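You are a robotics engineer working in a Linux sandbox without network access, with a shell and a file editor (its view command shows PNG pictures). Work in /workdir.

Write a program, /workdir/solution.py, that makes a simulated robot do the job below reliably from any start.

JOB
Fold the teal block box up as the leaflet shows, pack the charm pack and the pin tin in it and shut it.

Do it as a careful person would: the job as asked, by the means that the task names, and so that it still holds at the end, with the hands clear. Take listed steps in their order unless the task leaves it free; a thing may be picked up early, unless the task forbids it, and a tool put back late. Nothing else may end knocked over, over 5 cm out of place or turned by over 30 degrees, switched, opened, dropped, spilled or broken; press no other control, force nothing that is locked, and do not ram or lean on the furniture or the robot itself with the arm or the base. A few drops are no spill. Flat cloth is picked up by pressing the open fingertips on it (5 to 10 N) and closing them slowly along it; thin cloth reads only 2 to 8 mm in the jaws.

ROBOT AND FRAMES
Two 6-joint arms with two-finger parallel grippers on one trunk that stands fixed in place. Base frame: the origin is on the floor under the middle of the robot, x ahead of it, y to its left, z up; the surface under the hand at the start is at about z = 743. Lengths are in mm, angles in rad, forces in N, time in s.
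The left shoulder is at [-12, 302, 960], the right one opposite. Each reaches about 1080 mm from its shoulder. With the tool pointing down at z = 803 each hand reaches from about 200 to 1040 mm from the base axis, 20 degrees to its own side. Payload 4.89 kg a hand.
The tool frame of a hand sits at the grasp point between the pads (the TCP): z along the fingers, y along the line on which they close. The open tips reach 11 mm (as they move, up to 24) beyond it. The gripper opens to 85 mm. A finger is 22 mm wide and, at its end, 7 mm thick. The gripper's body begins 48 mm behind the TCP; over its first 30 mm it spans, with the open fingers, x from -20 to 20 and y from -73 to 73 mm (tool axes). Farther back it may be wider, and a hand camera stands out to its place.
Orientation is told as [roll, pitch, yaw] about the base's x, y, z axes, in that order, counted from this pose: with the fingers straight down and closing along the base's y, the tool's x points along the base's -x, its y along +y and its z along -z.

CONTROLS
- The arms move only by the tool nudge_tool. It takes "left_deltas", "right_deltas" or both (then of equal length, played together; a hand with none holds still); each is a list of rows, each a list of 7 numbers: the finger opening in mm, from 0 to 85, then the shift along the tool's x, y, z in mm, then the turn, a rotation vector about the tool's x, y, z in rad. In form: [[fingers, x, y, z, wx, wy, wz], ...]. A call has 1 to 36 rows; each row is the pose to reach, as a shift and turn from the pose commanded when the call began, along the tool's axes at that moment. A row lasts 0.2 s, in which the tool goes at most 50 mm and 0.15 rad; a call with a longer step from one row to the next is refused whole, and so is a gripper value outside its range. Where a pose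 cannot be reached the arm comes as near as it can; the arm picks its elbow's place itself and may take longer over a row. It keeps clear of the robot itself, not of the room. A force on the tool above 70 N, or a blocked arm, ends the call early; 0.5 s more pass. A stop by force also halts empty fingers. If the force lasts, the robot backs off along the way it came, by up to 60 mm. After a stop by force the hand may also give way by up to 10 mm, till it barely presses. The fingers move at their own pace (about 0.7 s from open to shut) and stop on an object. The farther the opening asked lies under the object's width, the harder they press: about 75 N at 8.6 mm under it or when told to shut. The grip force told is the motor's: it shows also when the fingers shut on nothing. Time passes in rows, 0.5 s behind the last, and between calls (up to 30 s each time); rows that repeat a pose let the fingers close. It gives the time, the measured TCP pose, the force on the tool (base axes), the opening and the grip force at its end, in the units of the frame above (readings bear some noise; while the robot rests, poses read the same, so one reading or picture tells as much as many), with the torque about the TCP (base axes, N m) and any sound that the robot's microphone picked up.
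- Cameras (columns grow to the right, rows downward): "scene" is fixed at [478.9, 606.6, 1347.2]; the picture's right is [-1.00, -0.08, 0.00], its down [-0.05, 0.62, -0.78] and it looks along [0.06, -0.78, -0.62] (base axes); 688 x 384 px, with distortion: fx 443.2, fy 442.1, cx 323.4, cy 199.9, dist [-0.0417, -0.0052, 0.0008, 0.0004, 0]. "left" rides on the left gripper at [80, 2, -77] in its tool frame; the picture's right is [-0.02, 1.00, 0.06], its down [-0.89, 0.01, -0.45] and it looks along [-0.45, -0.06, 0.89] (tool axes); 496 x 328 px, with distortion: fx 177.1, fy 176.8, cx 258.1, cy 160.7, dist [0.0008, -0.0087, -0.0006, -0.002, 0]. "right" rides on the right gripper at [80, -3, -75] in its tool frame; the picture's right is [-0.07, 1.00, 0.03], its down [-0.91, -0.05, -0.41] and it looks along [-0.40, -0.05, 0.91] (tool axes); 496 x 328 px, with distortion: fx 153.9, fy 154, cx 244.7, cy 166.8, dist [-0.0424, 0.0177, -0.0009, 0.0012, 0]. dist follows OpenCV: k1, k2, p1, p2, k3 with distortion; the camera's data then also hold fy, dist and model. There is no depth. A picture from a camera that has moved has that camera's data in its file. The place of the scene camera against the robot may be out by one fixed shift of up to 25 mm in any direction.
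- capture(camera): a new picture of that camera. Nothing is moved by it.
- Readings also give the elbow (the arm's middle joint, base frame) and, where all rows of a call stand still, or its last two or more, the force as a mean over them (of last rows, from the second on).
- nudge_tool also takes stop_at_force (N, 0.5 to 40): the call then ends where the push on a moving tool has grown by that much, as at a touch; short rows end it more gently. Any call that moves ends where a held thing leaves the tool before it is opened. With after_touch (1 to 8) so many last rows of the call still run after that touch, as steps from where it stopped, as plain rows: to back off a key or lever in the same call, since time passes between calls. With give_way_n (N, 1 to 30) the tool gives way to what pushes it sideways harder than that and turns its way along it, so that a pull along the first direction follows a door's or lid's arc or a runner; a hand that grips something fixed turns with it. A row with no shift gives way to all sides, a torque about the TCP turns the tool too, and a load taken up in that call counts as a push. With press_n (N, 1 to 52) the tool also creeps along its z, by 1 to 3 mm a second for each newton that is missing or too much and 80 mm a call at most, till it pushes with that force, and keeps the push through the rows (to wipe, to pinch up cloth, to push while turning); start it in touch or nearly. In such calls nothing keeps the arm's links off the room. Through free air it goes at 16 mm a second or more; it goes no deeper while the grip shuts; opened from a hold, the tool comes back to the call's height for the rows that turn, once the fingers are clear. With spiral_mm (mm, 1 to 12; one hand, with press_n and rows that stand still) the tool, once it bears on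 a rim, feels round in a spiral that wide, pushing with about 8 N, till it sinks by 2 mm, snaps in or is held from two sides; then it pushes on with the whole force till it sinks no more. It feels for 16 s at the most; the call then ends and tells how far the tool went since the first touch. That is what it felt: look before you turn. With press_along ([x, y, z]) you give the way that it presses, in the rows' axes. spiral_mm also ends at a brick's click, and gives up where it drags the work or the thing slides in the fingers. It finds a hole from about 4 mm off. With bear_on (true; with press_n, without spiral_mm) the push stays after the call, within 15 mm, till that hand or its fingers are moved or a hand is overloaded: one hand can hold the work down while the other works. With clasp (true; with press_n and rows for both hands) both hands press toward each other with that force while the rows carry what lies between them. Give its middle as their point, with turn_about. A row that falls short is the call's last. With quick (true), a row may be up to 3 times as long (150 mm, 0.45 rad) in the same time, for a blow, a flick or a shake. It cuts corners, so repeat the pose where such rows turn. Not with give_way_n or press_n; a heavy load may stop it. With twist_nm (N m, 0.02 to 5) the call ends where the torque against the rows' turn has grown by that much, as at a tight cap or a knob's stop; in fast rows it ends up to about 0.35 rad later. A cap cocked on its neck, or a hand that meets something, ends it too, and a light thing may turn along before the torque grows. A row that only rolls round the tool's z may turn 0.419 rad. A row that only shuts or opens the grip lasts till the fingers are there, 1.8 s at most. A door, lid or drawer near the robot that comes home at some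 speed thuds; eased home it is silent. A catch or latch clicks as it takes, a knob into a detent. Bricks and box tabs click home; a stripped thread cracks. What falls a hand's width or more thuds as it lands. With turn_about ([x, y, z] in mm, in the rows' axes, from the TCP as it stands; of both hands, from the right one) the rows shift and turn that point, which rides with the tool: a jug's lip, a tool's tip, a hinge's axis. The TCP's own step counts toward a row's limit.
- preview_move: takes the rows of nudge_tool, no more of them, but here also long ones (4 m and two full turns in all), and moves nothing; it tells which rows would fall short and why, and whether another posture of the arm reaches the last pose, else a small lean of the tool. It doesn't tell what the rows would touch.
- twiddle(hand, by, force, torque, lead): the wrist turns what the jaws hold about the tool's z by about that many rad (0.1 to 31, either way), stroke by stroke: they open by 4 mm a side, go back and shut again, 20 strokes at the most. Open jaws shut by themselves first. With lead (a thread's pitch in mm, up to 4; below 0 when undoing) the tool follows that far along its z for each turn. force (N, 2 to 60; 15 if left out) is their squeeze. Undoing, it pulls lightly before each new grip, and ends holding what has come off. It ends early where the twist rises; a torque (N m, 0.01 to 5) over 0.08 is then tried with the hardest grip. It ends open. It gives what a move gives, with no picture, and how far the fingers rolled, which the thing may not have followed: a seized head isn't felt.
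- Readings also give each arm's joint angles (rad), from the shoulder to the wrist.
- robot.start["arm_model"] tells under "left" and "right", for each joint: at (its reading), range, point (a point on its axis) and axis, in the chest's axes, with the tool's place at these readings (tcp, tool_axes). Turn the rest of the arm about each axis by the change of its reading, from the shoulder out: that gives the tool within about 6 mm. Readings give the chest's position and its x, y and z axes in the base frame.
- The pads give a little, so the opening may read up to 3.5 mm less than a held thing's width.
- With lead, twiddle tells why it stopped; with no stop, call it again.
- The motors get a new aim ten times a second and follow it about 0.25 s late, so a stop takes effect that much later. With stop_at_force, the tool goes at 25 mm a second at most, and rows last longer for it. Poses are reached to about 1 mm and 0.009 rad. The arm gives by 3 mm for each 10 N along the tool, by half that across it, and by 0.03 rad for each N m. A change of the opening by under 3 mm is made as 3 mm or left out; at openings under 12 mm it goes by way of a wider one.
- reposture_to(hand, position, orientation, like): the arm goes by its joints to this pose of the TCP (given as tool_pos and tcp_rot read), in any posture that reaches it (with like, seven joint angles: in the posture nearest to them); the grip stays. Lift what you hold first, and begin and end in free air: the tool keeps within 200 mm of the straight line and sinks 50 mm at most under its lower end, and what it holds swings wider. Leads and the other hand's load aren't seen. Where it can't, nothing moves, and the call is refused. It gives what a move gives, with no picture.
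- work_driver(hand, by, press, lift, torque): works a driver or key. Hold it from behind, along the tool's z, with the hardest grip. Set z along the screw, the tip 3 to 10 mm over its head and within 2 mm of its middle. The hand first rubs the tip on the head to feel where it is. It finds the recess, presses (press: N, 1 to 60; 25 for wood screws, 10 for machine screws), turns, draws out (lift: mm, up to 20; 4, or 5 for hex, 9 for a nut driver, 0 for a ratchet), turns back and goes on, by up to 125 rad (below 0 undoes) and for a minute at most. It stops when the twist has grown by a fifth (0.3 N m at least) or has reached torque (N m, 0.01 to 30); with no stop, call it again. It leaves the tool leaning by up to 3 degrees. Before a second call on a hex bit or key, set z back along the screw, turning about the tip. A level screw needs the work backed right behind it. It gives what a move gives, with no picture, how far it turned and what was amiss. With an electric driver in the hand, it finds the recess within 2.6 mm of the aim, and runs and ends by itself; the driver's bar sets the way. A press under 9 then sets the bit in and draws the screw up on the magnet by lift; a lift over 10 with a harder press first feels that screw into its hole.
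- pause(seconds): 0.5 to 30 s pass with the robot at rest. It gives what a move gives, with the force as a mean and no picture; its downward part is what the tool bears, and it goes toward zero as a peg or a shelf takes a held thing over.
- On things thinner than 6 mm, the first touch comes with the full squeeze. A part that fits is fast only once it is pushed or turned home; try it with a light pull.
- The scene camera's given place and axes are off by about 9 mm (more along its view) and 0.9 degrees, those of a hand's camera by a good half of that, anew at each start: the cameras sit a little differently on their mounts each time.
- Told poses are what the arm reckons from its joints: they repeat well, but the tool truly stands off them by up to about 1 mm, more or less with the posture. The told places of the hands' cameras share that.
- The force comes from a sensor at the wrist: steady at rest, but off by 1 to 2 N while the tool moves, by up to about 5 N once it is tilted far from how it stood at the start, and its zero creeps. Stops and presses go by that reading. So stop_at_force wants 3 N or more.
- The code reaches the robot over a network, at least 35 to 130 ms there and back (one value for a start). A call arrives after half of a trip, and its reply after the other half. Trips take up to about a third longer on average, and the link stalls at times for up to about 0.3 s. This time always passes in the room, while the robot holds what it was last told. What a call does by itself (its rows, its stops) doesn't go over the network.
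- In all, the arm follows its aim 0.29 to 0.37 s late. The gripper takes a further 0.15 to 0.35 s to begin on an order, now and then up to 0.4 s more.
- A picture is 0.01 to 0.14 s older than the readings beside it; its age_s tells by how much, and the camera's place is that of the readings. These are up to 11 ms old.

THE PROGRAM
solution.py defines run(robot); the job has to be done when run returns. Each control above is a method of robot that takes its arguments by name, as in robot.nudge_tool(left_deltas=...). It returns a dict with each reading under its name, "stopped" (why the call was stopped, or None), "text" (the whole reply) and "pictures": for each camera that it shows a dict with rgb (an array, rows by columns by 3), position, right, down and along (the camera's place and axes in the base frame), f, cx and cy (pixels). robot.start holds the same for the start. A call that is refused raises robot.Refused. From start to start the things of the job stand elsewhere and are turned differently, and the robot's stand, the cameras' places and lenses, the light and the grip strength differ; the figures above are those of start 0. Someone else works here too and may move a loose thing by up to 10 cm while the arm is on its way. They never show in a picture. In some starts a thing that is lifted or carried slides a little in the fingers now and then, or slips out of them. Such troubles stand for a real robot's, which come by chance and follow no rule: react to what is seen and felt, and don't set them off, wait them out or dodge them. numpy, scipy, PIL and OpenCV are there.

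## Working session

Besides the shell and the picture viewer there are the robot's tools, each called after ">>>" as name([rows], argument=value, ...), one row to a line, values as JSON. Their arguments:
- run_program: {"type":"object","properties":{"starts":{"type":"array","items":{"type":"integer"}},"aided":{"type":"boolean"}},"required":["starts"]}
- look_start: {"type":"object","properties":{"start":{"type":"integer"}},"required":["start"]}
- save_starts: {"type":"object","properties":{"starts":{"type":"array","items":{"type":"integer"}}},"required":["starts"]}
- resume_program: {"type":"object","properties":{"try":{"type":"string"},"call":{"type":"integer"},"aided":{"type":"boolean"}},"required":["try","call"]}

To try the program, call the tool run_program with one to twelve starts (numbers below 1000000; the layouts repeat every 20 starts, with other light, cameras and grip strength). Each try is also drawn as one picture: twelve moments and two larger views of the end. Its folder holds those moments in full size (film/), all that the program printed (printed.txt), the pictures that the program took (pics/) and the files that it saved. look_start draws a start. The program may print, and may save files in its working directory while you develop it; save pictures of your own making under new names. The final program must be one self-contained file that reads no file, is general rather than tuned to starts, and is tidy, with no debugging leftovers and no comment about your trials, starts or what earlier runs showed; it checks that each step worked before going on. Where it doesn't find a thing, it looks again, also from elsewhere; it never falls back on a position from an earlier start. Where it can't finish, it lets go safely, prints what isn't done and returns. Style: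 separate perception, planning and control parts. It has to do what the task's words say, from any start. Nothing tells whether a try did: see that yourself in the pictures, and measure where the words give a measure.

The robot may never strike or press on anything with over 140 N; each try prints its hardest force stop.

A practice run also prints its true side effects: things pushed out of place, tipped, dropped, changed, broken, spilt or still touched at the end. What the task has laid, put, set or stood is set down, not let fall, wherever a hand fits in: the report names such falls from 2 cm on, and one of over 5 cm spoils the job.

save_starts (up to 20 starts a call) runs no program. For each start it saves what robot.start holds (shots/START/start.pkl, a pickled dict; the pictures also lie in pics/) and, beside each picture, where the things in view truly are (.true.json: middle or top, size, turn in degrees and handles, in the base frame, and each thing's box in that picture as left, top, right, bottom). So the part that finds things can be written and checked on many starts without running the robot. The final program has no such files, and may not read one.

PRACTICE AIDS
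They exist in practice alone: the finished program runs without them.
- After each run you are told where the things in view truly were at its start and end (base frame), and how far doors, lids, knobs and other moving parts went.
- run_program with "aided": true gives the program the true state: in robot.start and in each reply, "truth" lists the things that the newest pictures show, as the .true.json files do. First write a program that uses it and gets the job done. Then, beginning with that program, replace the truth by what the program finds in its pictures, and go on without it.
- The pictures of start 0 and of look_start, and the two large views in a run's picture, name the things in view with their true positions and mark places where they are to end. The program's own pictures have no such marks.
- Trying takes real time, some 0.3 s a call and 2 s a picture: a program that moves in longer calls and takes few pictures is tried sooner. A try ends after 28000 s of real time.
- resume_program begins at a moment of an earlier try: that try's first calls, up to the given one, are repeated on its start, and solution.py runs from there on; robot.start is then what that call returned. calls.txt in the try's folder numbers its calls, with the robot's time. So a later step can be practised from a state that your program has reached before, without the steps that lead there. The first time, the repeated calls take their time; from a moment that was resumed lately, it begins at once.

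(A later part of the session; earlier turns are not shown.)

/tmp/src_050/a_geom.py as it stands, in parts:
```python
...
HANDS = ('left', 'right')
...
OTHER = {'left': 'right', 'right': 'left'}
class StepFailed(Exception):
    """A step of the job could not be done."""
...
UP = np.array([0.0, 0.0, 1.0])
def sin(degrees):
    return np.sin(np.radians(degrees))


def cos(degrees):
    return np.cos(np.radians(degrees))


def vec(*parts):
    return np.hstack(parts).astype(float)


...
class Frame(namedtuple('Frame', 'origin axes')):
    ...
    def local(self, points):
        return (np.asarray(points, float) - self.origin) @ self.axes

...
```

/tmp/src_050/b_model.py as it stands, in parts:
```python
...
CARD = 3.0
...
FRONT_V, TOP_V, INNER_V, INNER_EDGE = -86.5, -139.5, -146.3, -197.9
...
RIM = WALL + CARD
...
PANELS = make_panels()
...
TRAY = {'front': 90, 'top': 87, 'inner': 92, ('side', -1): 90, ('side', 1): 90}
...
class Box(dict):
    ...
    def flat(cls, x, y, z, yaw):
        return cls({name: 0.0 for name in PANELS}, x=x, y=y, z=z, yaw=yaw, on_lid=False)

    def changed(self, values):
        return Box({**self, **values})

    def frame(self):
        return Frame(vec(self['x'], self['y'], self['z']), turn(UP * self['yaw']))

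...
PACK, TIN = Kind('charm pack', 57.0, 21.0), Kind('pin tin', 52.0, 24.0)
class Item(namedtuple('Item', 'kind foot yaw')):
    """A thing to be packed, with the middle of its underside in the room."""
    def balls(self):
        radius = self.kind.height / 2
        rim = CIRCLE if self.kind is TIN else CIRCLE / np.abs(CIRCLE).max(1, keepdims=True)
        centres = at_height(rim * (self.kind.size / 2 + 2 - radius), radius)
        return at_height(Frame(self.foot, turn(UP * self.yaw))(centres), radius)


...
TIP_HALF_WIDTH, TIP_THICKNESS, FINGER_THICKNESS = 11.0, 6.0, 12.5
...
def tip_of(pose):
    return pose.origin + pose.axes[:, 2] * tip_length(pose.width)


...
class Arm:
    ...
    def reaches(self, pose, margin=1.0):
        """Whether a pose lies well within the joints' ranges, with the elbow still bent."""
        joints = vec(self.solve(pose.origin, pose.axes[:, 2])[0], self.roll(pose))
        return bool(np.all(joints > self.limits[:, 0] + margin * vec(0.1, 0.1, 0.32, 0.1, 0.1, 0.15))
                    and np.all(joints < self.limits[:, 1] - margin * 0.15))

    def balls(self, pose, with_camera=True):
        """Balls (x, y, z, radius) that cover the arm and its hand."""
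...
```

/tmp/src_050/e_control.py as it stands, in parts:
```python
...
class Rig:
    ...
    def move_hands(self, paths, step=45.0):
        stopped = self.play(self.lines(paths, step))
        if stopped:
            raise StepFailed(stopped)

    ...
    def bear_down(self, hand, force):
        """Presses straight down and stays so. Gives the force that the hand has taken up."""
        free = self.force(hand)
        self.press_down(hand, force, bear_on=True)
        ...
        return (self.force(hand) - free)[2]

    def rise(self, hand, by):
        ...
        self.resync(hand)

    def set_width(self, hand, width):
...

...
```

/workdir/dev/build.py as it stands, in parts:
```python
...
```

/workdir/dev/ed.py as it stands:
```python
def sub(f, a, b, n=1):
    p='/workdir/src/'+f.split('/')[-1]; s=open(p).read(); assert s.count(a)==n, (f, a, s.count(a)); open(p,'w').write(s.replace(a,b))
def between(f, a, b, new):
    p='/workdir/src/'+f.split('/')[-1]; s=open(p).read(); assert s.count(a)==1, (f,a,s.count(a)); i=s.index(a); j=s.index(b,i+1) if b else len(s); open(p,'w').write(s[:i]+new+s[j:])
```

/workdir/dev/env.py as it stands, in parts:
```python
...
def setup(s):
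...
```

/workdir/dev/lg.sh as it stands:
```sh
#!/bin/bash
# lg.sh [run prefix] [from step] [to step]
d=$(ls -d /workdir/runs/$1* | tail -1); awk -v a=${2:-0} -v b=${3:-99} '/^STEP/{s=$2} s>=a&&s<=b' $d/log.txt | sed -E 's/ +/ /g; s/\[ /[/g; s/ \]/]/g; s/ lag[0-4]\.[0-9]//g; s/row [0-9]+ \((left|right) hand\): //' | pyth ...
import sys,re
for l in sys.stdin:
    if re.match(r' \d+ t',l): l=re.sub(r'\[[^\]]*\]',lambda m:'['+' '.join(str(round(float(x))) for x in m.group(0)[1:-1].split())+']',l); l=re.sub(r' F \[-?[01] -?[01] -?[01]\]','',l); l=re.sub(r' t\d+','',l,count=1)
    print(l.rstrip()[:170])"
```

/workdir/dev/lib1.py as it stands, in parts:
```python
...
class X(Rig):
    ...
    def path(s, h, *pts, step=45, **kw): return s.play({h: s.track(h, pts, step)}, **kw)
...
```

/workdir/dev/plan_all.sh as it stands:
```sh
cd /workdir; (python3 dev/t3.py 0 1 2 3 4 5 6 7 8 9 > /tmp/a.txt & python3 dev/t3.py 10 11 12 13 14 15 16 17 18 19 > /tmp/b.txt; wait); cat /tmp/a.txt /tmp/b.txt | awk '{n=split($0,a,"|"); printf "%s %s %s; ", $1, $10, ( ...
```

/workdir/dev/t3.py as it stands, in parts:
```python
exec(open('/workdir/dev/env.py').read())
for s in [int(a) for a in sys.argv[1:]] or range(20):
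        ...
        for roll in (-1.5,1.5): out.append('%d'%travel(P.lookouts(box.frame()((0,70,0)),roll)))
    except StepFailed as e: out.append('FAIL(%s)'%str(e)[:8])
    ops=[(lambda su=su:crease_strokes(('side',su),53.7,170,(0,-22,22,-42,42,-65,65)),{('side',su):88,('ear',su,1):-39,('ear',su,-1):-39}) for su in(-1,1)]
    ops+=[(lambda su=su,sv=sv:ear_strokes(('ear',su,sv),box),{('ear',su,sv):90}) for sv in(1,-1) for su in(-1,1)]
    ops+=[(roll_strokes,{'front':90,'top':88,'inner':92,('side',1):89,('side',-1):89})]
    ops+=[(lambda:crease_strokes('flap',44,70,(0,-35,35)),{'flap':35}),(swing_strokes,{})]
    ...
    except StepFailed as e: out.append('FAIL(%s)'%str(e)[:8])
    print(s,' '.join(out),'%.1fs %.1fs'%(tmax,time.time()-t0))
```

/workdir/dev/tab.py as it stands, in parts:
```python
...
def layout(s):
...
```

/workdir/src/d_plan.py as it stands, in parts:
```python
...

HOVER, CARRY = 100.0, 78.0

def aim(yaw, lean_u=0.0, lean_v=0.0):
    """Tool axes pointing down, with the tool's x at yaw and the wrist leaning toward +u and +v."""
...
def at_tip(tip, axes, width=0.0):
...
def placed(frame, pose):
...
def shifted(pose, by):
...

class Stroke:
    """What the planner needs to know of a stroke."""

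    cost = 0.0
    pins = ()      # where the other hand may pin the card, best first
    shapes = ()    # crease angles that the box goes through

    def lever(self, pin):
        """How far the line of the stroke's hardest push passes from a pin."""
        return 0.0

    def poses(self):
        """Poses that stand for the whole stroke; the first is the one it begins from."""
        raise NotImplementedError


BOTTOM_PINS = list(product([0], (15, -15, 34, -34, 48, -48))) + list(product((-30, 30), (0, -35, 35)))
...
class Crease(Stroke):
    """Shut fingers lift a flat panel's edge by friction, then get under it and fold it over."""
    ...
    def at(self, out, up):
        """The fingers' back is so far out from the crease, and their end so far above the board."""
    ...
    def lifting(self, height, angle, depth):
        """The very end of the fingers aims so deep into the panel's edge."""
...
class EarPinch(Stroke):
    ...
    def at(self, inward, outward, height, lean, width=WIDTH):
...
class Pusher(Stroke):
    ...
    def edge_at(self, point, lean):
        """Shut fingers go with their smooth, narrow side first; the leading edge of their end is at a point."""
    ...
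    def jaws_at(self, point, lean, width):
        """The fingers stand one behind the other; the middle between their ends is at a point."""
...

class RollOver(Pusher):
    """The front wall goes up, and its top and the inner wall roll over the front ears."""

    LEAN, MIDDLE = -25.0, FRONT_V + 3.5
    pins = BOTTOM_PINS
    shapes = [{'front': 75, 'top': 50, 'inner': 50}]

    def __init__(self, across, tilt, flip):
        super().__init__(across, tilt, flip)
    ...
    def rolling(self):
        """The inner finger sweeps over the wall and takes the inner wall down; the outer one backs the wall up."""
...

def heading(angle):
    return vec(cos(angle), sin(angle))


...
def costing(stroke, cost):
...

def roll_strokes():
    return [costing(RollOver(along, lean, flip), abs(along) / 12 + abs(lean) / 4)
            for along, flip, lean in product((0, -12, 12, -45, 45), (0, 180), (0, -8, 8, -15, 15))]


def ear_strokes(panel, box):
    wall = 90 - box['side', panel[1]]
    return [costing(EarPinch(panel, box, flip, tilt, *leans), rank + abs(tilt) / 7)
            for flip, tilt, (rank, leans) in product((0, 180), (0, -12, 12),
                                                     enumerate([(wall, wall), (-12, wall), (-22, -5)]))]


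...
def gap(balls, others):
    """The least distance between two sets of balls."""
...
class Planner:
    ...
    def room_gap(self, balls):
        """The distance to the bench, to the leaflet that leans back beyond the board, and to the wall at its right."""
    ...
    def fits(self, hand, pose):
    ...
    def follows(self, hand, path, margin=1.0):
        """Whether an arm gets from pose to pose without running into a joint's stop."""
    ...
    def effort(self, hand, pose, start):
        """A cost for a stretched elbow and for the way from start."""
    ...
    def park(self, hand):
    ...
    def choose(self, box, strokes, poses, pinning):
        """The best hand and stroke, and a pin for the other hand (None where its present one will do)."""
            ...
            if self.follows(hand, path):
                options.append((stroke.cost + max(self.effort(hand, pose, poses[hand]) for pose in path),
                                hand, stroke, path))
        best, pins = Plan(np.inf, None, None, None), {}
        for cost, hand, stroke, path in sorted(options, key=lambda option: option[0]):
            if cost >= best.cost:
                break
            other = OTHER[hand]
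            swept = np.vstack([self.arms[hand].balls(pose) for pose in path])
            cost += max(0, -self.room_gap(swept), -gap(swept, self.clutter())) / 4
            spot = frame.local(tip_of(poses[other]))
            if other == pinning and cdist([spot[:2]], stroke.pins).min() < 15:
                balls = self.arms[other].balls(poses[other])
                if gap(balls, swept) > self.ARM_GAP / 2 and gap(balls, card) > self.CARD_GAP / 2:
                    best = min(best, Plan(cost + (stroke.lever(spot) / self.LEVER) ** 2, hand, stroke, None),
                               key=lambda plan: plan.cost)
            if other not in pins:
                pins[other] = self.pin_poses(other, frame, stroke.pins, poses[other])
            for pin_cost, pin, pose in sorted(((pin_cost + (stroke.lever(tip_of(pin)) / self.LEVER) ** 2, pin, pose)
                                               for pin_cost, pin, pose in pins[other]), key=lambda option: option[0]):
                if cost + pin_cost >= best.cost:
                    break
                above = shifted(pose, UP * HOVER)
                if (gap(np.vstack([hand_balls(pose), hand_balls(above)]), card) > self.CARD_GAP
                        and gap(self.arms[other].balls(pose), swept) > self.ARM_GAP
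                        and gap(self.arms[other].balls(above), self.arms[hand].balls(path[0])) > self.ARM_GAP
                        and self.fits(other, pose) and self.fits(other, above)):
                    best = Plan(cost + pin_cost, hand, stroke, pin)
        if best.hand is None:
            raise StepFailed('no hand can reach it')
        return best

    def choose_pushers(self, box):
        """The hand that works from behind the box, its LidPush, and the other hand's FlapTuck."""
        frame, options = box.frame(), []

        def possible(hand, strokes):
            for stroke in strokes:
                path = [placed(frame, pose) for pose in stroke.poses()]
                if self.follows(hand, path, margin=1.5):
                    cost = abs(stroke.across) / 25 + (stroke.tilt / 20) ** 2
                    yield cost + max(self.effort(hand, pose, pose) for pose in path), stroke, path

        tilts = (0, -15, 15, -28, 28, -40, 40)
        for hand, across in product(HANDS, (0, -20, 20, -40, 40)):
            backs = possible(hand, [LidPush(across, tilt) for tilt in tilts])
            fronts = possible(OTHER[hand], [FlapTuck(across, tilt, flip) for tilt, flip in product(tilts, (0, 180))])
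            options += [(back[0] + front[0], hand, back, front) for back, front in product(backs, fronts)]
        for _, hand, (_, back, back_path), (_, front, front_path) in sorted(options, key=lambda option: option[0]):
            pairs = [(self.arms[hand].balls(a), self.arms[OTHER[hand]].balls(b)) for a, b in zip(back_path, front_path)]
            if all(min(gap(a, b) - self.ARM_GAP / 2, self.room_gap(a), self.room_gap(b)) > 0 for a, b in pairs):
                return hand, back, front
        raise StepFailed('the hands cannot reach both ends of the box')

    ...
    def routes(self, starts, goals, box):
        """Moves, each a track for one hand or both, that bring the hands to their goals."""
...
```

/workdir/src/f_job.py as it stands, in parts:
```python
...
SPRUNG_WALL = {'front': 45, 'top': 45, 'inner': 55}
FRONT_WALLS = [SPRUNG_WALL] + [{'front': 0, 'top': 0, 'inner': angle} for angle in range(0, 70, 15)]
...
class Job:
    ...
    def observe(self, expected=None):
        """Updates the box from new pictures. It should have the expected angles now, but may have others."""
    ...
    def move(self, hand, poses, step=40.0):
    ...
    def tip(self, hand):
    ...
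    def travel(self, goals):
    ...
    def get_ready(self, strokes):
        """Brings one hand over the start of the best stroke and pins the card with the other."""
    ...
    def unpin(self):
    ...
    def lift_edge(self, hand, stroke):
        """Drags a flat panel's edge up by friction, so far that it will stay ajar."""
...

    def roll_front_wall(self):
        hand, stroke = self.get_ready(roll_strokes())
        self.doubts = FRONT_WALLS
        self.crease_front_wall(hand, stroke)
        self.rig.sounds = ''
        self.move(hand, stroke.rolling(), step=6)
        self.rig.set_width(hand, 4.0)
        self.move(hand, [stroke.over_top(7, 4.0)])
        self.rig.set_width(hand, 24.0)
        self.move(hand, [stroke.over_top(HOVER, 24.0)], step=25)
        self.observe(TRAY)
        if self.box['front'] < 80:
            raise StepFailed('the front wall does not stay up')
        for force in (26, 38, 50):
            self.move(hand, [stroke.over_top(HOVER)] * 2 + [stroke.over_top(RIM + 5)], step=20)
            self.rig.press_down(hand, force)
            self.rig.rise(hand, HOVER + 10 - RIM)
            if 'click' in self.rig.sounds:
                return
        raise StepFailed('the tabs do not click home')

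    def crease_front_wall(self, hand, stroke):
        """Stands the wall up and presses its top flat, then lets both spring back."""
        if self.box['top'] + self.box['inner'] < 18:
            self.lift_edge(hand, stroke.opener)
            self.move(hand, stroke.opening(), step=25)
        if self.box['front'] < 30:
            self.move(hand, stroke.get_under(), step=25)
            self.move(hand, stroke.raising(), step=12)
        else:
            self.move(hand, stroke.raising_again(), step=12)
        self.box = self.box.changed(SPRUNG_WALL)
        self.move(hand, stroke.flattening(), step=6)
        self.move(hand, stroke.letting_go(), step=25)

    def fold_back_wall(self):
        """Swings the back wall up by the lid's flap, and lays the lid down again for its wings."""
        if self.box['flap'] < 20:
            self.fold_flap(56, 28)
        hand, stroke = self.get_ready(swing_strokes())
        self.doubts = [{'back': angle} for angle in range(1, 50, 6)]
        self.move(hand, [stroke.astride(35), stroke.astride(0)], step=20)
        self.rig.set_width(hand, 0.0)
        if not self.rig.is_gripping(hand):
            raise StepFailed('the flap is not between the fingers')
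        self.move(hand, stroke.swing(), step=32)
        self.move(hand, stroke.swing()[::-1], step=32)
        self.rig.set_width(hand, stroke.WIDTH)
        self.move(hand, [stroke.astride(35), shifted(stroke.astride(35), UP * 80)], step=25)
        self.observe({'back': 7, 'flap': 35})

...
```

```bash
cd /workdir && cat > /tmp/e.py <<'E'
import sys; sys.path.insert(0,'dev')
from ed import *
sub('d_plan.py','''class Stroke:
''','''def on_corner(point, axes):
    """Shut fingers whose lowest corner is at a point."""
    return at_tip(point + axes[:, :2] @ (np.sign(axes[2, :2].round(3)) * (TIP_HALF_WIDTH, TIP_THICKNESS)), axes)


class Stroke:
''')
sub('d_plan.py','''    def choose_pushers(self, box):
''','''    def choose_press(self, box, hand, poses):
        """A pose in which a hand presses on the top of the front wall, beside the other hand."""
        other, options = self.arms[OTHER[hand]].balls(poses[OTHER[hand]]), []
        for across, toward, lean, twist in product(range(-66, 67, 22), range(0, 360, 45), (0, 18, 28, 38, 46),
                                                   (0, -90, 90)):
            axes = aim(toward + twist, lean * cos(toward), lean * sin(toward))
            pose = placed(box.frame(), on_corner(vec(across, FRONT_V + 6, RIM), axes))
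            if self.arms[hand].reaches(pose):
                options.append(((lean / 25) ** 2 + abs(sin(toward)) + abs(twist) / 180 + abs(across) / 100
                                + self.effort(hand, pose, poses[hand]), pose))
        for _, pose in sorted(options, key=lambda option: option[0]):
            if all(self.fits(hand, stop) and gap(self.arms[hand].balls(stop), other) > self.ARM_GAP / 2
                   for stop in (pose, shifted(pose, UP * OVER_RIM))):
                return pose
        raise StepFailed('no hand can press on the front wall')

    def choose_pushers(self, box):
''')
sub('d_plan.py','HOVER, CARRY = 100.0, 78.0','HOVER, CARRY, OVER_RIM = 100.0, 78.0, 35.0')
E
python3 /tmp/e.py && cat > dev/t4.py <<'E'
exec(open('/workdir/dev/env.py').read())
for s in [int(a) for a in sys.argv[1:]] or range(20):
    d,arms,box,P=setup(s); T,o,B=layout(s)
    for k in (PACK,TIN): P.items[k]=Item(k,vec(T[k.name]['centre'][:2],box['z']),T[k.name]['yaw'] or 0)
    poses={h:P.park(h) for h in HANDS}
    box=box.changed({k:90 for k in PANELS if k[0] in('side','ear')}); fr=box.frame()
    pl=P.choose(box,roll_strokes(),poses,None); h=OTHER[pl.hand]
    poses[pl.hand]=placed(fr,pl.stroke.rolling()[-1]); poses[h]=shifted(placed(fr,pl.pin),UP*HOVER)
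    g0=gap(arms[h].balls(poses[h]),arms[pl.hand].balls(poses[pl.hand]))
    box=box.changed(TRAY); t0=time.time()
    try:
        p=P.choose_press(box,h,poses); t1=time.time(); mv=P.routes(poses,{h:shifted(p,UP*OVER_RIM)},box)
        print(s,pl.hand,pl.stroke.across,pl.stroke.tilt,pl.stroke.flip,'g0 %.0f'%g0,fr.local(tip_of(p)).round(),(-p.axes[:,2]@fr.axes).round(2),(p.axes[:,0]@fr.axes).round(1),'gap %.0f'%gap(arms[h].balls(p),arms[pl.hand].balls(poses[pl.hand])),len(mv[0][h]),'%.1fs %.1fs'%(t1-t0,time.time()-t1))
    except StepFailed as e: print(s,pl.hand,pl.stroke.across,pl.stroke.tilt,e)
E
cat dev/env.py | head -8; (python3 dev/t4.py 0 1 2 3 4 5 6 7 8 9 > /tmp/a.txt & python3 dev/t4.py 10 11 12 13 14 15 16 17 18 19 > /tmp/b.txt; wait); cat /tmp/a.txt /tmp/b.txt
```

```text
import sys, glob, pickle, time; sys.path.insert(0,'/workdir/dev')
from tab import layout
for f in sorted(glob.glob('/workdir/src/*.py')): exec(compile(open(f).read(),f,'exec'))
np.set_printoptions(suppress=True, precision=1, linewidth=220)
def start(s): return pickle.load(open(f'/workdir/shots/{s}/start.pkl','rb'))
def mkviews(arms, rep, pics, mounts=None):
    return [View(n,p,np.zeros(6) if mounts is None else mounts.values[CAMERAS.index(n)],np.vstack([arms[h].balls(read_pose(rep,h),h!=n) for h in HANDS])) for n,p in pics.items()]
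def draw(v, box=None, k=1):
0 right 0 0 no hand can press on the front wall
1 right 0 0 no hand can press on the front wall
2 right 0 0 no hand can press on the front wall
3 right 0 0 no hand can press on the front wall
4 right 0 0 no hand can press on the front wall
5 right 0 0 no hand can press on the front wall
6 right 0 0 no hand can press on the front wall
7 right -45 -15 180 g0 26 [ 66. -80.  56.] [0. 0. 1.] [ 1. -0.  0.] gap 16 7 0.4s 0.0s
8 left 0 0 no hand can press on the front wall
9 right 0 0 no hand can press on the front wall
10 right 0 -8 180 g0 26 [ 56. -81.  61.] [ 0.5 -0.   0.9] [ 0.9  0.  -0.5] gap 18 17 0.6s 0.1s
11 right 0 0 no hand can press on the front wall
12 right 0 0 no hand can press on the front wall
13 right 0 0 no hand can press on the front wall
14 right 0 0 no hand can press on the front wall
15 right 0 0 no hand can press on the front wall
16 right -45 -15 180 g0 26 [ 66. -80.  56.] [0. 0. 1.] [1. 0. 0.] gap 16 7 0.4s 0.0s
17 right 0 0 no hand can press on the front wall
18 right 0 0 no hand can press on the front wall
19 right 0 0 no hand can press on the front wall
```

```bash
cd /workdir && cat > dev/t5.py <<'E'
exec(open('/workdir/dev/env.py').read())
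for s in [int(a) for a in sys.argv[1:]] or range(20):
    d,arms,box,P=setup(s); T,o,B=layout(s)
    poses={h:P.park(h) for h in HANDS}
    box=box.changed({k:90 for k in PANELS if k[0] in('side','ear')}); fr=box.frame()
    pl=P.choose(box,roll_strokes(),poses,None); h=OTHER[pl.hand]; out=[]
    for ac in (0,-35,35):
        st=RollOver(ac,pl.stroke.tilt,pl.stroke.flip); w=placed(fr,st.rolling()[-1]); other=arms[pl.hand].balls(w); best=[(-99,)]
        for across, toward, lean, twist in product((-66,66), range(0, 360, 45), (18, 28, 38), (0, -90, 90)):
            axes = aim(toward + twist, lean * cos(toward), lean * sin(toward))
            pose = placed(fr, on_corner(vec(across, FRONT_V + 6, RIM), axes))
            if arms[h].reaches(pose): best.append((round(gap(arms[h].balls(pose),other)),round(P.room_gap(arms[h].balls(pose))),across,toward,lean,twist))
        out.append((ac,P.follows(pl.hand,[placed(fr,p) for p in st.poses()]),max(best),max([b for b in best if len(b)<2 or b[1]>0])))
    print(s,pl.hand[0],pl.stroke.flip,out)
E
python3 dev/t5.py 0 3 8 9 12
```

```text
0 r 180 [(0, np.True_, (6, 43, 66, 45, 38, 0), (6, 43, 66, 45, 38, 0)), (-35, np.True_, (35, 17, 66, 0, 28, 0), (35, 17, 66, 0, 28, 0)), (35, np.True_, (6, 68, -66, 180, 38, 0), (6, 68, -66, 180, 38, 0))]
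3 r 180 [(0, np.True_, (17, 45, 66, 0, 38, 0), (17, 45, 66, 0, 38, 0)), (-35, np.True_, (45, 45, 66, 0, 38, 0), (45, 45, 66, 0, 38, 0)), (35, False, (6, 68, -66, 180, 38, 0), (6, 68, -66, 180, 38, 0))]
8 l 0 [(0, np.True_, (-13, 68, -66, 90, 38, 0), (-13, 68, -66, 90, 38, 0)), (-35, np.True_, (6, 68, 66, 0, 38, 0), (6, 68, 66, 0, 38, 0)), (35, np.True_, (9, 62, -66, 90, 38, 90), (9, 62, -66, 90, 38, 90))]
9 r 180 [(0, np.True_, (17, -1, 66, 0, 38, 0), (6, 42, 66, 45, 38, 0)), (-35, np.True_, (45, -1, 66, 0, 38, 0), (35, 18, 66, 0, 28, 0)), (35, np.True_, (6, 68, -66, 180, 38, 0), (6, 68, -66, 180, 38, 0))]
12 r 180 [(0, np.True_, (17, 18, 66, 0, 38, 0), (17, 18, 66, 0, 38, 0)), (-35, np.True_, (45, 18, 66, 0, 38, 0), (45, 18, 66, 0, 38, 0)), (35, np.True_, (6, 68, -66, 180, 38, 0), (6, 68, -66, 180, 38, 0))]
```

```bash
cd /workdir
cat > /tmp/e.py <<'E'
import sys; sys.path.insert(0,'dev')
from ed import *
between('d_plan.py','class RollOver(Pusher):','def heading(angle):','''class WallRaise(Pusher):
    """Shut fingers get under the inner wall, stand the front wall up and press its top flat."""

    LEAN = -25.0
    ARC = ((6, 94), (9.5, 60), (22, 61), (42, 61), (62, 62), (82, 65), (94, 68.5), (101, 66.7))
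    pins = BOTTOM_PINS
    shapes = [{'front': 75, 'top': 50, 'inner': 50}]

    def __init__(self, across, tilt, flip):
        super().__init__(across, tilt, flip)
        self.opener = Crease('inner', INNER_V - INNER_EDGE + CARD * (abs(across) > 20), 0, across, flip, tilt)

    def lever(self, pin):
        return self.opener.lever(pin)

    def opening(self):
        path = [self.opener.lifting(0, angle, 5) for angle in (58, 72, 72)]
        return path + [self.opener.at(self.opener.length + 11, 45)]

    def get_under(self):
        return [self.edge_at((INNER_EDGE - 10, z), -12) for z in (45, 7)]

    def raising(self):
        """The fingers push close to the wall's top, or else the inner crease would take all of the bend."""
        return [self.edge_at(vec(FRONT_V, CARD / 2) + radius * heading(180 - angle), self.LEAN)
                for angle, radius in self.ARC]

    def flattening(self):
        return [self.edge_at((-71, z), lean) for z, lean in ((62, self.LEAN), (55, -10), (48, 0), (48, 0))]

    def letting_go(self):
        return [self.edge_at(point, -12) for point in ((-82, 73), (-150, 73), (-175, HOVER))]

    def poses(self):
        return (self.opener.poses()[:2] + self.get_under() + self.raising()[::3] + self.flattening()[-1:]
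                + self.letting_go()[-1:])


class RollOver(Pusher):
    """One open finger sweeps the inner wall down over the front ears; the other backs the front wall up."""

    WIDTH, MIDDLE = 56.0, FRONT_V + 4.0
    ARC = ((-10, 44, -25), (20, 43, -22), (45, 42, -14), (65, 41, -6), (86, 40, 0))
    pins, shapes = WallRaise.pins, WallRaise.shapes
    presses = [(across, FRONT_V + 6, RIM) for across in (-66, -44, 44, 66)]

    def before_wall(self, z):
        return self.jaws_at((-185, z), -20, self.WIDTH)

    def rolling(self):
        path = [self.jaws_at((-109, 52), -35, self.WIDTH)]
        for angle, radius, lean in self.ARC:
            inner = vec(FRONT_V + 6.5, RIM - 0.5) + radius * heading(-angle) + CARD / 2 * heading(90 - angle)
            width = (inner[0] - FRONT_V + 2.5) / cos(lean)
            path.append(self.jaws_at(inner - width / 2 * heading(-lean), lean, width))
        return path

    def poses(self):
        return [self.before_wall(HOVER), self.before_wall(60)] + self.rolling()


''')
sub('d_plan.py','''    shapes = ()    # crease angles that the box goes through
''','''    presses = ()   # where the other hand may press, if it has to while this one stays at the end of the stroke
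    shapes = ()    # crease angles that the box goes through
''')
between('d_plan.py','def roll_strokes():','def ear_strokes','''def raise_strokes():
    return [costing(WallRaise(across, tilt, flip), abs(across) / 12 + abs(tilt) / 4)
            for across, flip, tilt in product((0, -12, 12, -45, 45), (0, 180), (0, -8, 8, -15, 15))]


def roll_strokes():
    return [costing(RollOver(across, tilt, flip), abs(across) / 25 + abs(tilt) / 8)
            for across, flip, tilt in product((-20, 20, -35, 35, -48, 48), (0, 180), (0, -10, 10, -20, 20))]


''')
sub('d_plan.py','''            swept = np.vstack([self.arms[hand].balls(pose) for pose in path])
''','''            swept = np.vstack([self.arms[hand].balls(pose) for pose in path])
            waiting = self.arms[hand].balls(path[0])
            if stroke.presses:
                if not self.press_beside(hand, path[-1], frame, stroke.presses):
                    continue
                waiting = np.vstack([waiting, self.arms[hand].balls(path[-1])])
''')
sub('d_plan.py','self.arms[hand].balls(path[0])) > self.ARM_GAP','waiting) > self.ARM_GAP')
between('d_plan.py','    def choose_press(self','    def choose_pushers','''    def press_beside(self, hand, held, frame, spots):
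        """A pose in which the other hand presses on one of the spots while this hand keeps a pose, or None."""
        balls, other, options = self.arms[hand].balls(held), OTHER[hand], []
        for spot, toward, lean, twist in product(spots, range(0, 360, 45), (0, 18, 28, 38), (0, -90, 90)):
            pose = placed(frame, on_corner(spot, aim(toward + twist, lean * cos(toward), lean * sin(toward))))
            if np.linalg.norm(pose.origin - held.origin) > 75 and self.arms[other].reaches(pose):
                options.append(((lean / 25) ** 2 + abs(sin(toward)) + self.effort(other, pose, pose), pose))
        for _, pose in sorted(options, key=lambda option: option[0]):
            if all(gap(self.arms[other].balls(stop), balls) > self.ARM_GAP and self.fits(other, stop)
                   for stop in (pose, shifted(pose, UP * OVER_RIM))):
                return pose
        return None

''')
between('f_job.py','    def roll_front_wall(self):','    def fold_back_wall','''    def roll_front_wall(self):
        if self.box['front'] < 30:
            self.crease_front_wall()
        hand, stroke = self.get_ready(roll_strokes())
        self.doubts, self.rig.sounds = FRONT_WALLS, ''
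        self.move(hand, stroke.poses()[1:3], step=15)
        self.move(hand, stroke.rolling(), step=6)
        self.rig.set_width(hand, 4.0)
        self.box = self.box.changed(TRAY)
        try:
            self.press_tabs_home(hand, stroke)
        finally:
            self.rig.set_width(hand, 24.0)
        self.rig.rise(OTHER[hand], HOVER + 10 - RIM)
        self.rig.rise(hand, HOVER - self.tip(hand)[2])
        self.observe()
        if self.box['front'] < 80 or 'click' not in self.rig.sounds:
            raise StepFailed('the tabs do not click home')

    def crease_front_wall(self):
        """Stands the wall up and presses its top flat, then lets both spring back."""
        hand, stroke = self.get_ready(raise_strokes())
        self.doubts = FRONT_WALLS
        if self.box['top'] + self.box['inner'] < 18:
            self.lift_edge(hand, stroke.opener)
            self.move(hand, stroke.opening(), step=25)
        self.move(hand, stroke.get_under(), step=25)
        self.move(hand, stroke.raising(), step=12)
        self.move(hand, stroke.flattening(), step=6)
        self.move(hand, stroke.letting_go(), step=25)
        self.observe(SPRUNG_WALL)
        if self.box['front'] < 30:
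            raise StepFailed('the front wall does not come up')

    def press_tabs_home(self, hand, stroke):
        """The other hand bears on the wall's top; the tabs sink into their slots as this hand lets go."""
        self.unpin()
        press = self.planner.press_beside(hand, self.rig.aims[hand], self.box.frame(), stroke.presses)
        if not press:
            raise StepFailed('no hand can press on the front wall')
        self.travel({OTHER[hand]: shifted(press, UP * OVER_RIM)})
        self.rig.move(OTHER[hand], [shifted(press, UP * 6)], step=20)
        self.rig.bear_down(OTHER[hand], 36)

''')
E
python3 /tmp/e.py && sed -i "s/^    ops+=\[(roll_strokes,/    ops+=[(raise_strokes,SPRUNG_WALL),(roll_strokes,/" dev/t3.py && python3 - <<'E'
s=open('/workdir/dev/t3.py').read()
s=s.replace("""        except StepFailed as e: out.append('FAIL(%s)'%str(e)[:8])
        box=box.changed(after)""","""            if pl.stroke.presses:
                w=poses[pl.hand]=placed(fr,pl.stroke.poses()[-1])._replace(width=4); poses[pinning]=shifted(poses[pinning],UP*HOVER); box=box.changed(TRAY)
                p=P.press_beside(pl.hand,w,fr,pl.stroke.presses); n=travel({pinning:shifted(p,UP*OVER_RIM)}); poses[pinning]=shifted(p,UP*44); poses[pl.hand]=shifted(w,UP*84)._replace(width=24)
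                gs=[gap(arms[pinning].balls(shifted(p,UP*a)),arms[pl.hand].balls(shifted(w,UP*b)._replace(width=24))) for a,b in ((0,0),(44,0),(44,42),(44,84))]; pinning=None
                out.append('{%d %d %d p%s %s n%d g%s}'%(pl.stroke.across,pl.stroke.tilt,pl.stroke.flip,fr.local(tip_of(p))[:1].round(),(-p.axes[:,2]@fr.axes).round(1)[:2],n,np.round(gs)))
        except StepFailed as e: out.append('FAIL(%s)'%str(e)[:8])
        box=box.changed(after)""")
open('/workdir/dev/t3.py','w').write(s)
E
bash dev/plan_all.sh; cat /tmp/a.txt /tmp/b.txt | sed -E 's/^([0-9]+) .* ([^ ]+ [^ ]+ \{.*\}).*/\1 \2/'
```

```text
0 R*0/13  l 0 0 0 2.6s 1.1s; 1 R*0/13  l 0 0 0 2.5s 1.1s; 2 R*0/13  l 0 0 0 2.0s 1.2s; 3 R*0/6  l 0 0 -15 1.4s 1.0s; 4 R*0/13  l 0 0 0 1.4s 1.0s; 5 R0/13  l 0 0 0 1.5s 1.1s; 6 R*0/12  l 0 0 -15 1.2s 1.0s; 7 R*8/6  l 0 15 -28 1.2s 0.9s; 8 L0/13  r 0 0 0 2.8s 1.0s; 9 R*0/13  l 0 28 0 2.6s 1.4s; 10 R*2/6  l 0 0 -15 1.3s 1.0s; 11 R*0/13  l 0 0 0 2.9s 1.6s; 12 R*0/13  l 0 15 0 2.5s 1.4s; 13 R*0/15  l 0 0 -15 1.3s 0.8s; 14 R*0/13  l 0 0 0 2.5s 1.4s; 15 R*0/13  l 0 0 0 2.9s 1.5s; 16 R*8/26  l 0 15 -28 1.5s 1.0s; 17 R*0/13  l 0 0 0 1.3s 1.1s; 18 R*0/14  l 0 15 0 2.6s 1.4s; 19 R*0/13  l 0 0 0 1.4s 1.1s; 
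0 R*0/13 R1/4 {-20 0 180 p[56.] [ 0.5 -0. ] n16 g[23. 10. 23.  5.]}
1 R*0/13 R*1/15 {-20 0 180 p[69.] [0.5 0.4] n30 g[12. 15. 12. 18.]}
2 R*0/13 R*1/15 {-20 0 180 p[56.] [ 0.5 -0. ] n16 g[23. 10. 23.  5.]}
3 R*0/6 R1/3 {-20 0 180 p[56.] [0.5 0. ] n16 g[23. 10. 23.  5.]}
4 R*0/13 R2/4 {-48 0 180 p[63.] [0.2 0.2] n23 g[17. 20. 17.  9.]}
5 R0/13 R2/4 {-48 0 180 p[66.] [0.  0.6] n5 g[13. 28. 14. 11.]}
6 R*0/12 R1/4 {-20 0 180 p[56.] [ 0.5 -0. ] n16 g[23. 10. 23.  5.]}
7 R*8/6 R3/3 {-20 -20 180 p[34.] [0.3 0. ] n23 g[16. 27. 18.  4.]}
8 L0/13 L2/4 {48 0 0 p[-66.] [0.  0.6] n20 g[13. 28. 14. 11.]}
9 R*0/13 R1/4 {-20 0 180 p[56.] [ 0.5 -0. ] n17 g[23. 10. 23.  5.]}
10 R*2/6 R2/3 {-20 -10 180 p[56.] [0.3 0. ] n15 g[18. 26. 19.  3.]}
11 R*0/13 R*1/14 {-20 0 180 p[56.] [ 0.5 -0. ] n16 g[20. 10. 21.  5.]}
12 R*0/13 R1/5 {-20 0 180 p[56.] [ 0.5 -0. ] n16 g[23. 10. 23.  5.]}
13 R*0/15 R1/4 {-20 0 180 p[69.] [0.5 0.4] n31 g[12. 15. 12. 18.]}
14 R*0/13 R1/4 {-20 0 180 p[56.] [ 0.5 -0. ] n16 g[23. 10. 23.  5.]}
15 R*0/13 R*1/14 {-20 0 180 p[56.] [0.5 0. ] n16 g[21. 10. 22.  5.]}
16 R*8/26 R*3/9 {-20 -20 180 p[34.] [0.3 0. ] n15 g[16. 27. 18.  4.]}
17 R*0/13 R*1/15 {-20 0 180 p[69.] [0.5 0.4] n30 g[12. 15. 12. 18.]}
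18 R*0/14 R*1/16 {-20 0 180 p[56.] [ 0.5 -0. ] n17 g[23. 10. 23.  5.]}
19 R*0/13 R1/3 {-35 0 180 p[63.] [0.3 0.3] n12 g[20. 17. 19. 11.]}
```

```bash
cd /workdir && cat > /tmp/e.py <<'E'
import sys; sys.path.insert(0,'dev')
from ed import *
sub('f_job.py','''        self.rig.rise(OTHER[hand], HOVER + 10 - RIM)
        self.rig.rise(hand, HOVER - self.tip(hand)[2])
''','''        self.rig.rise(OTHER[hand], OVER_RIM + 10)
        self.rig.move_hands({each: [shifted(self.rig.aims[each], UP * CARRY)] * 2 for each in HANDS})
''')
E
python3 /tmp/e.py; sed -i 's/poses\[pinning\]=shifted(p,UP\*44); poses\[pl.hand\]=shifted(w,UP\*84)/poses[pinning]=shifted(p,UP*113); poses[pl.hand]=shifted(w,UP*78)/' dev/t3.py; python3 dev/build.py last=7 from=050_start12:7
```

```text
resume 050_start12 call 129
```

>>> resume_program(try="050_start12", call=129, aided=true)

```text
start 12: the program ran to its end; ended at 270 s after 39 calls; force stops 0; side effects: none; picture: runs/052_start12/film.png
truly, at the start (base frame, mm): teal block box middle [402.0, -70.0, 749.0], turned 8.0 degrees; charm pack middle [370.0, -352.0, 758.0], turned 82.0 degrees; teal block box inside top [402.0, -68.0, 751.0], turned 8.0 degrees; pin tin middle [563.0, -297.0, 760.0], turned -71.0 degrees; teal block box right back ear middle [493.0, 57.0, 749.0], turned to 0.0 degrees (shut 90.0, open 0.0); teal block box right side middle [509.0, -54.0, 749.0], turned to -0.0 degrees (shut 90.0, open 0.0); block box leaflet middle [751.0, -106.0, 871.0], turned -86.0 degrees; teal block box right lid wing middle [467.0, 167.0, 749.0], turned to 0.0 degrees (shut 90.0, open 0.0); teal block box back wall middle [386.0, 42.0, 749.0], turned to -0.0 degrees (shut 90.0, open 0.0); teal block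 box right front ear middle [525.0, -166.0, 749.0], turned to -0.0 degrees (shut 90.0, open 0.0); purple-edged project board middle [418.0, -104.0, 743.0], turned -87.0 degrees; teal block box lid middle [371.0, 149.0, 749.0], turned to 0.0 degrees (shut 90.0, open 0.0); teal block box front wall middle [419.0, -182.0, 749.0], turned to -0.0 degrees (shut 90.0, open 0.0); teal block box left back ear middle [279.0, 26.0, 749.0], turned to 0.0 degrees (shut 90.0, open 0.0); teal block box wall top middle [423.0, -211.0, 749.0], turned to -0.0 degrees (shut 90.0, open 0.0); teal block box left side middle [295.0, -85.0, 749.0], turned to -0.0 degrees (shut 90.0, open 0.0)
truly, at the end (base frame, mm): teal block box middle [400.0, -67.0, 749.0], turned 7.0 degrees; charm pack middle [370.0, -352.0, 758.0], turned 82.0 degrees; teal block box inside top [400.0, -65.0, 751.0], turned 7.0 degrees; pin tin middle [563.0, -297.0, 760.0], turned -71.0 degrees; teal block box wall top middle [411.0, -149.0, 802.0], turned to 92.3 degrees (shut 90.0, open 0.0); teal block box front wall middle [411.0, -153.0, 776.0], turned to 89.5 degrees (shut 90.0, open 0.0); teal block box inner wall middle [411.0, -146.0, 776.0], turned to 86.9 degrees (shut 90.0, open 0.0); purple-edged project board middle [418.0, -105.0, 743.0], turned -87.0 degrees; teal block box left side middle [319.0, -77.0, 776.0], turned to 89.5 degrees (shut 90.0, open 0.0); teal block box right side middle [482.0, -56.0, 776.0], turned to 89.5 degrees (shut 90.0, open 0.0); teal block box left back ear middle [338.0, 6.0, 776.0], turned to 97.2 degrees (shut 90.0, open 0.0); teal block box right back ear middle [442.0, 23.0, 776.0], turned to 88.6 degrees (shut 90.0, open 0.0); teal block box back wall middle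 [386.0, 46.0, 749.0], turned to -0.0 degrees (shut 90.0, open 0.0); block box leaflet middle [751.0, -106.0, 871.0], turned -86.0 degrees; teal block box lid middle [373.0, 153.0, 749.0], turned to 0.0 degrees (shut 90.0, open 0.0); teal block box left lid wing middle [275.0, 144.0, 749.0], turned to 0.0 degrees (shut 90.0, open 0.0)
truly, parts that move: teal block box right back ear turns from 90 (shut) to 0 (open) degrees: 0 at the start, 0 to 88.7 on the way, 88.6 at the end; teal block box right side turns from 90 (shut) to 0 (open) degrees: -0 at the start, -0 to 90.9 on the way, 89.5 at the end; teal block box right lid wing turns from 90 (shut) to 0 (open) degrees: 0 at the start, 0 to 0 on the way, 0 at the end; teal block box back wall turns from 90 (shut) to 0 (open) degrees: -0 at the start, -1.6 to 0.3 on the way, -0 at the end; teal block box right front ear turns from 90 (shut) to 0 (open) degrees: -0 at the start, -0 to 97.2 on the way, 89.6 at the end; teal block box lid turns from 90 (shut) to 0 (open) degrees: 0 at the start, -0.3 to 0 on the way, 0 at the end; teal block box front wall turns from 90 (shut) to 0 (open) degrees: -0 at the start, -0 to 90.5 on the way, 89.5 at the end; teal block box left back ear turns from 90 (shut) to 0 (open) degrees: 0 at the start, 0 to 97.3 on the way, 97.2 at the end
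t=270 calls=168 real=122
```

```bash
cd /workdir && dev/lg.sh "" 7 7
```

```text
STEP 7 roll the front wall over and lock it call 130
 131 r14 [1 -208 101] ls=90 lbe=97 lfe=89 rs=90 rbe=89 rfe=97
 132 r5 [0 -210 5]
 133 r8 [0 -210 0] FELT
 134 r3 [1 -203 0] F [-2 -7 4]
 135 r1 [1 -202 0] F [0 -12 3]
 136 r1 [0 -202 0] F [0 -14 3]
 137 r2 [0 -188 35] F [-1 -13 8] wt=15 iw=26
 138 r5 [0 -214 45] wt=1
 139 r14 [1 -219 5]
 140 r16 [1 -84 64] F [3 -2 6] fw=90 wt=9 iw=50
 141 r6 [1 -81 56] lag8.4 F [-4 0 23] fw=86 wt=85 iw=31 rfe=94
 142 r7 [1 -186 97] fw=46 wt=44 rfe=92
 match 0.92 cpu 0.2
 OBS 145 err [-1. 1.6 -0.7] -0.1 iw 54/32 lbe 91/97
 146 l4 [0 15 100] lag18.3
 147 l14 [0 15 106] r14 [-19 -185 100] w56.2/56 g0
 match 0.88 cpu 0.2
 OBS 150 err [-0.8 0.5 -0.7] -0.1 wt 51/44 iw 56/32 lbe 92/97
 151 l5 [1 15 9]
 152 l4 [1 15 5] F [-8 7 41]
 153 l4 [1 15 5] F [-3 0 44]
 154 r8 [-19 -109 52] F [2 0 2] w56.2/56 g1 fw=65 wt=51 iw=36
 155 r18 [-19 -81 19] F [-3 2 8] w15.5/13 g28 fw=89 wt=76 iw=94 rfe=90
 156 r1 [-20 -84 19] F [-5 -6 8] w9.4/4 g60 wt=70 iw=110
 157 l4 [-1 16 101] lag18.5
 158 l17 [57 -81 96]
 159 l2 [57 -81 66]
 160 l4 [57 -81 61] lag6.0 F [-6 5 34]
 161 l4 [57 -81 61] F [-3 3 35]
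 162 r1 [-18 -82 19] w23.8/24 g0 wt=92 iw=87 bw=-2 click, click
 163 l3 [55 -80 89] lag17.3 bw=-0
 164 l3 [55 -80 167] r3 [-19 -83 94] w23.8/24 g0
 match 0.91 cpu 0.2
 OBS 167 err [-0.7 -0.7 -0.7] 0.2 wt 87/92 iw 92/87
END err [-0.7 -0.7 -0.7] 0.2 wt 87/92 iw 92/87
```

```bash
cd /workdir && sed -i 's/self.rig.rise(OTHER\[hand\], OVER_RIM + 10)/self.rig.rise(OTHER[hand], OVER_RIM + 15)/' src/f_job.py && python3 dev/build.py
```

```text
(no output)
```

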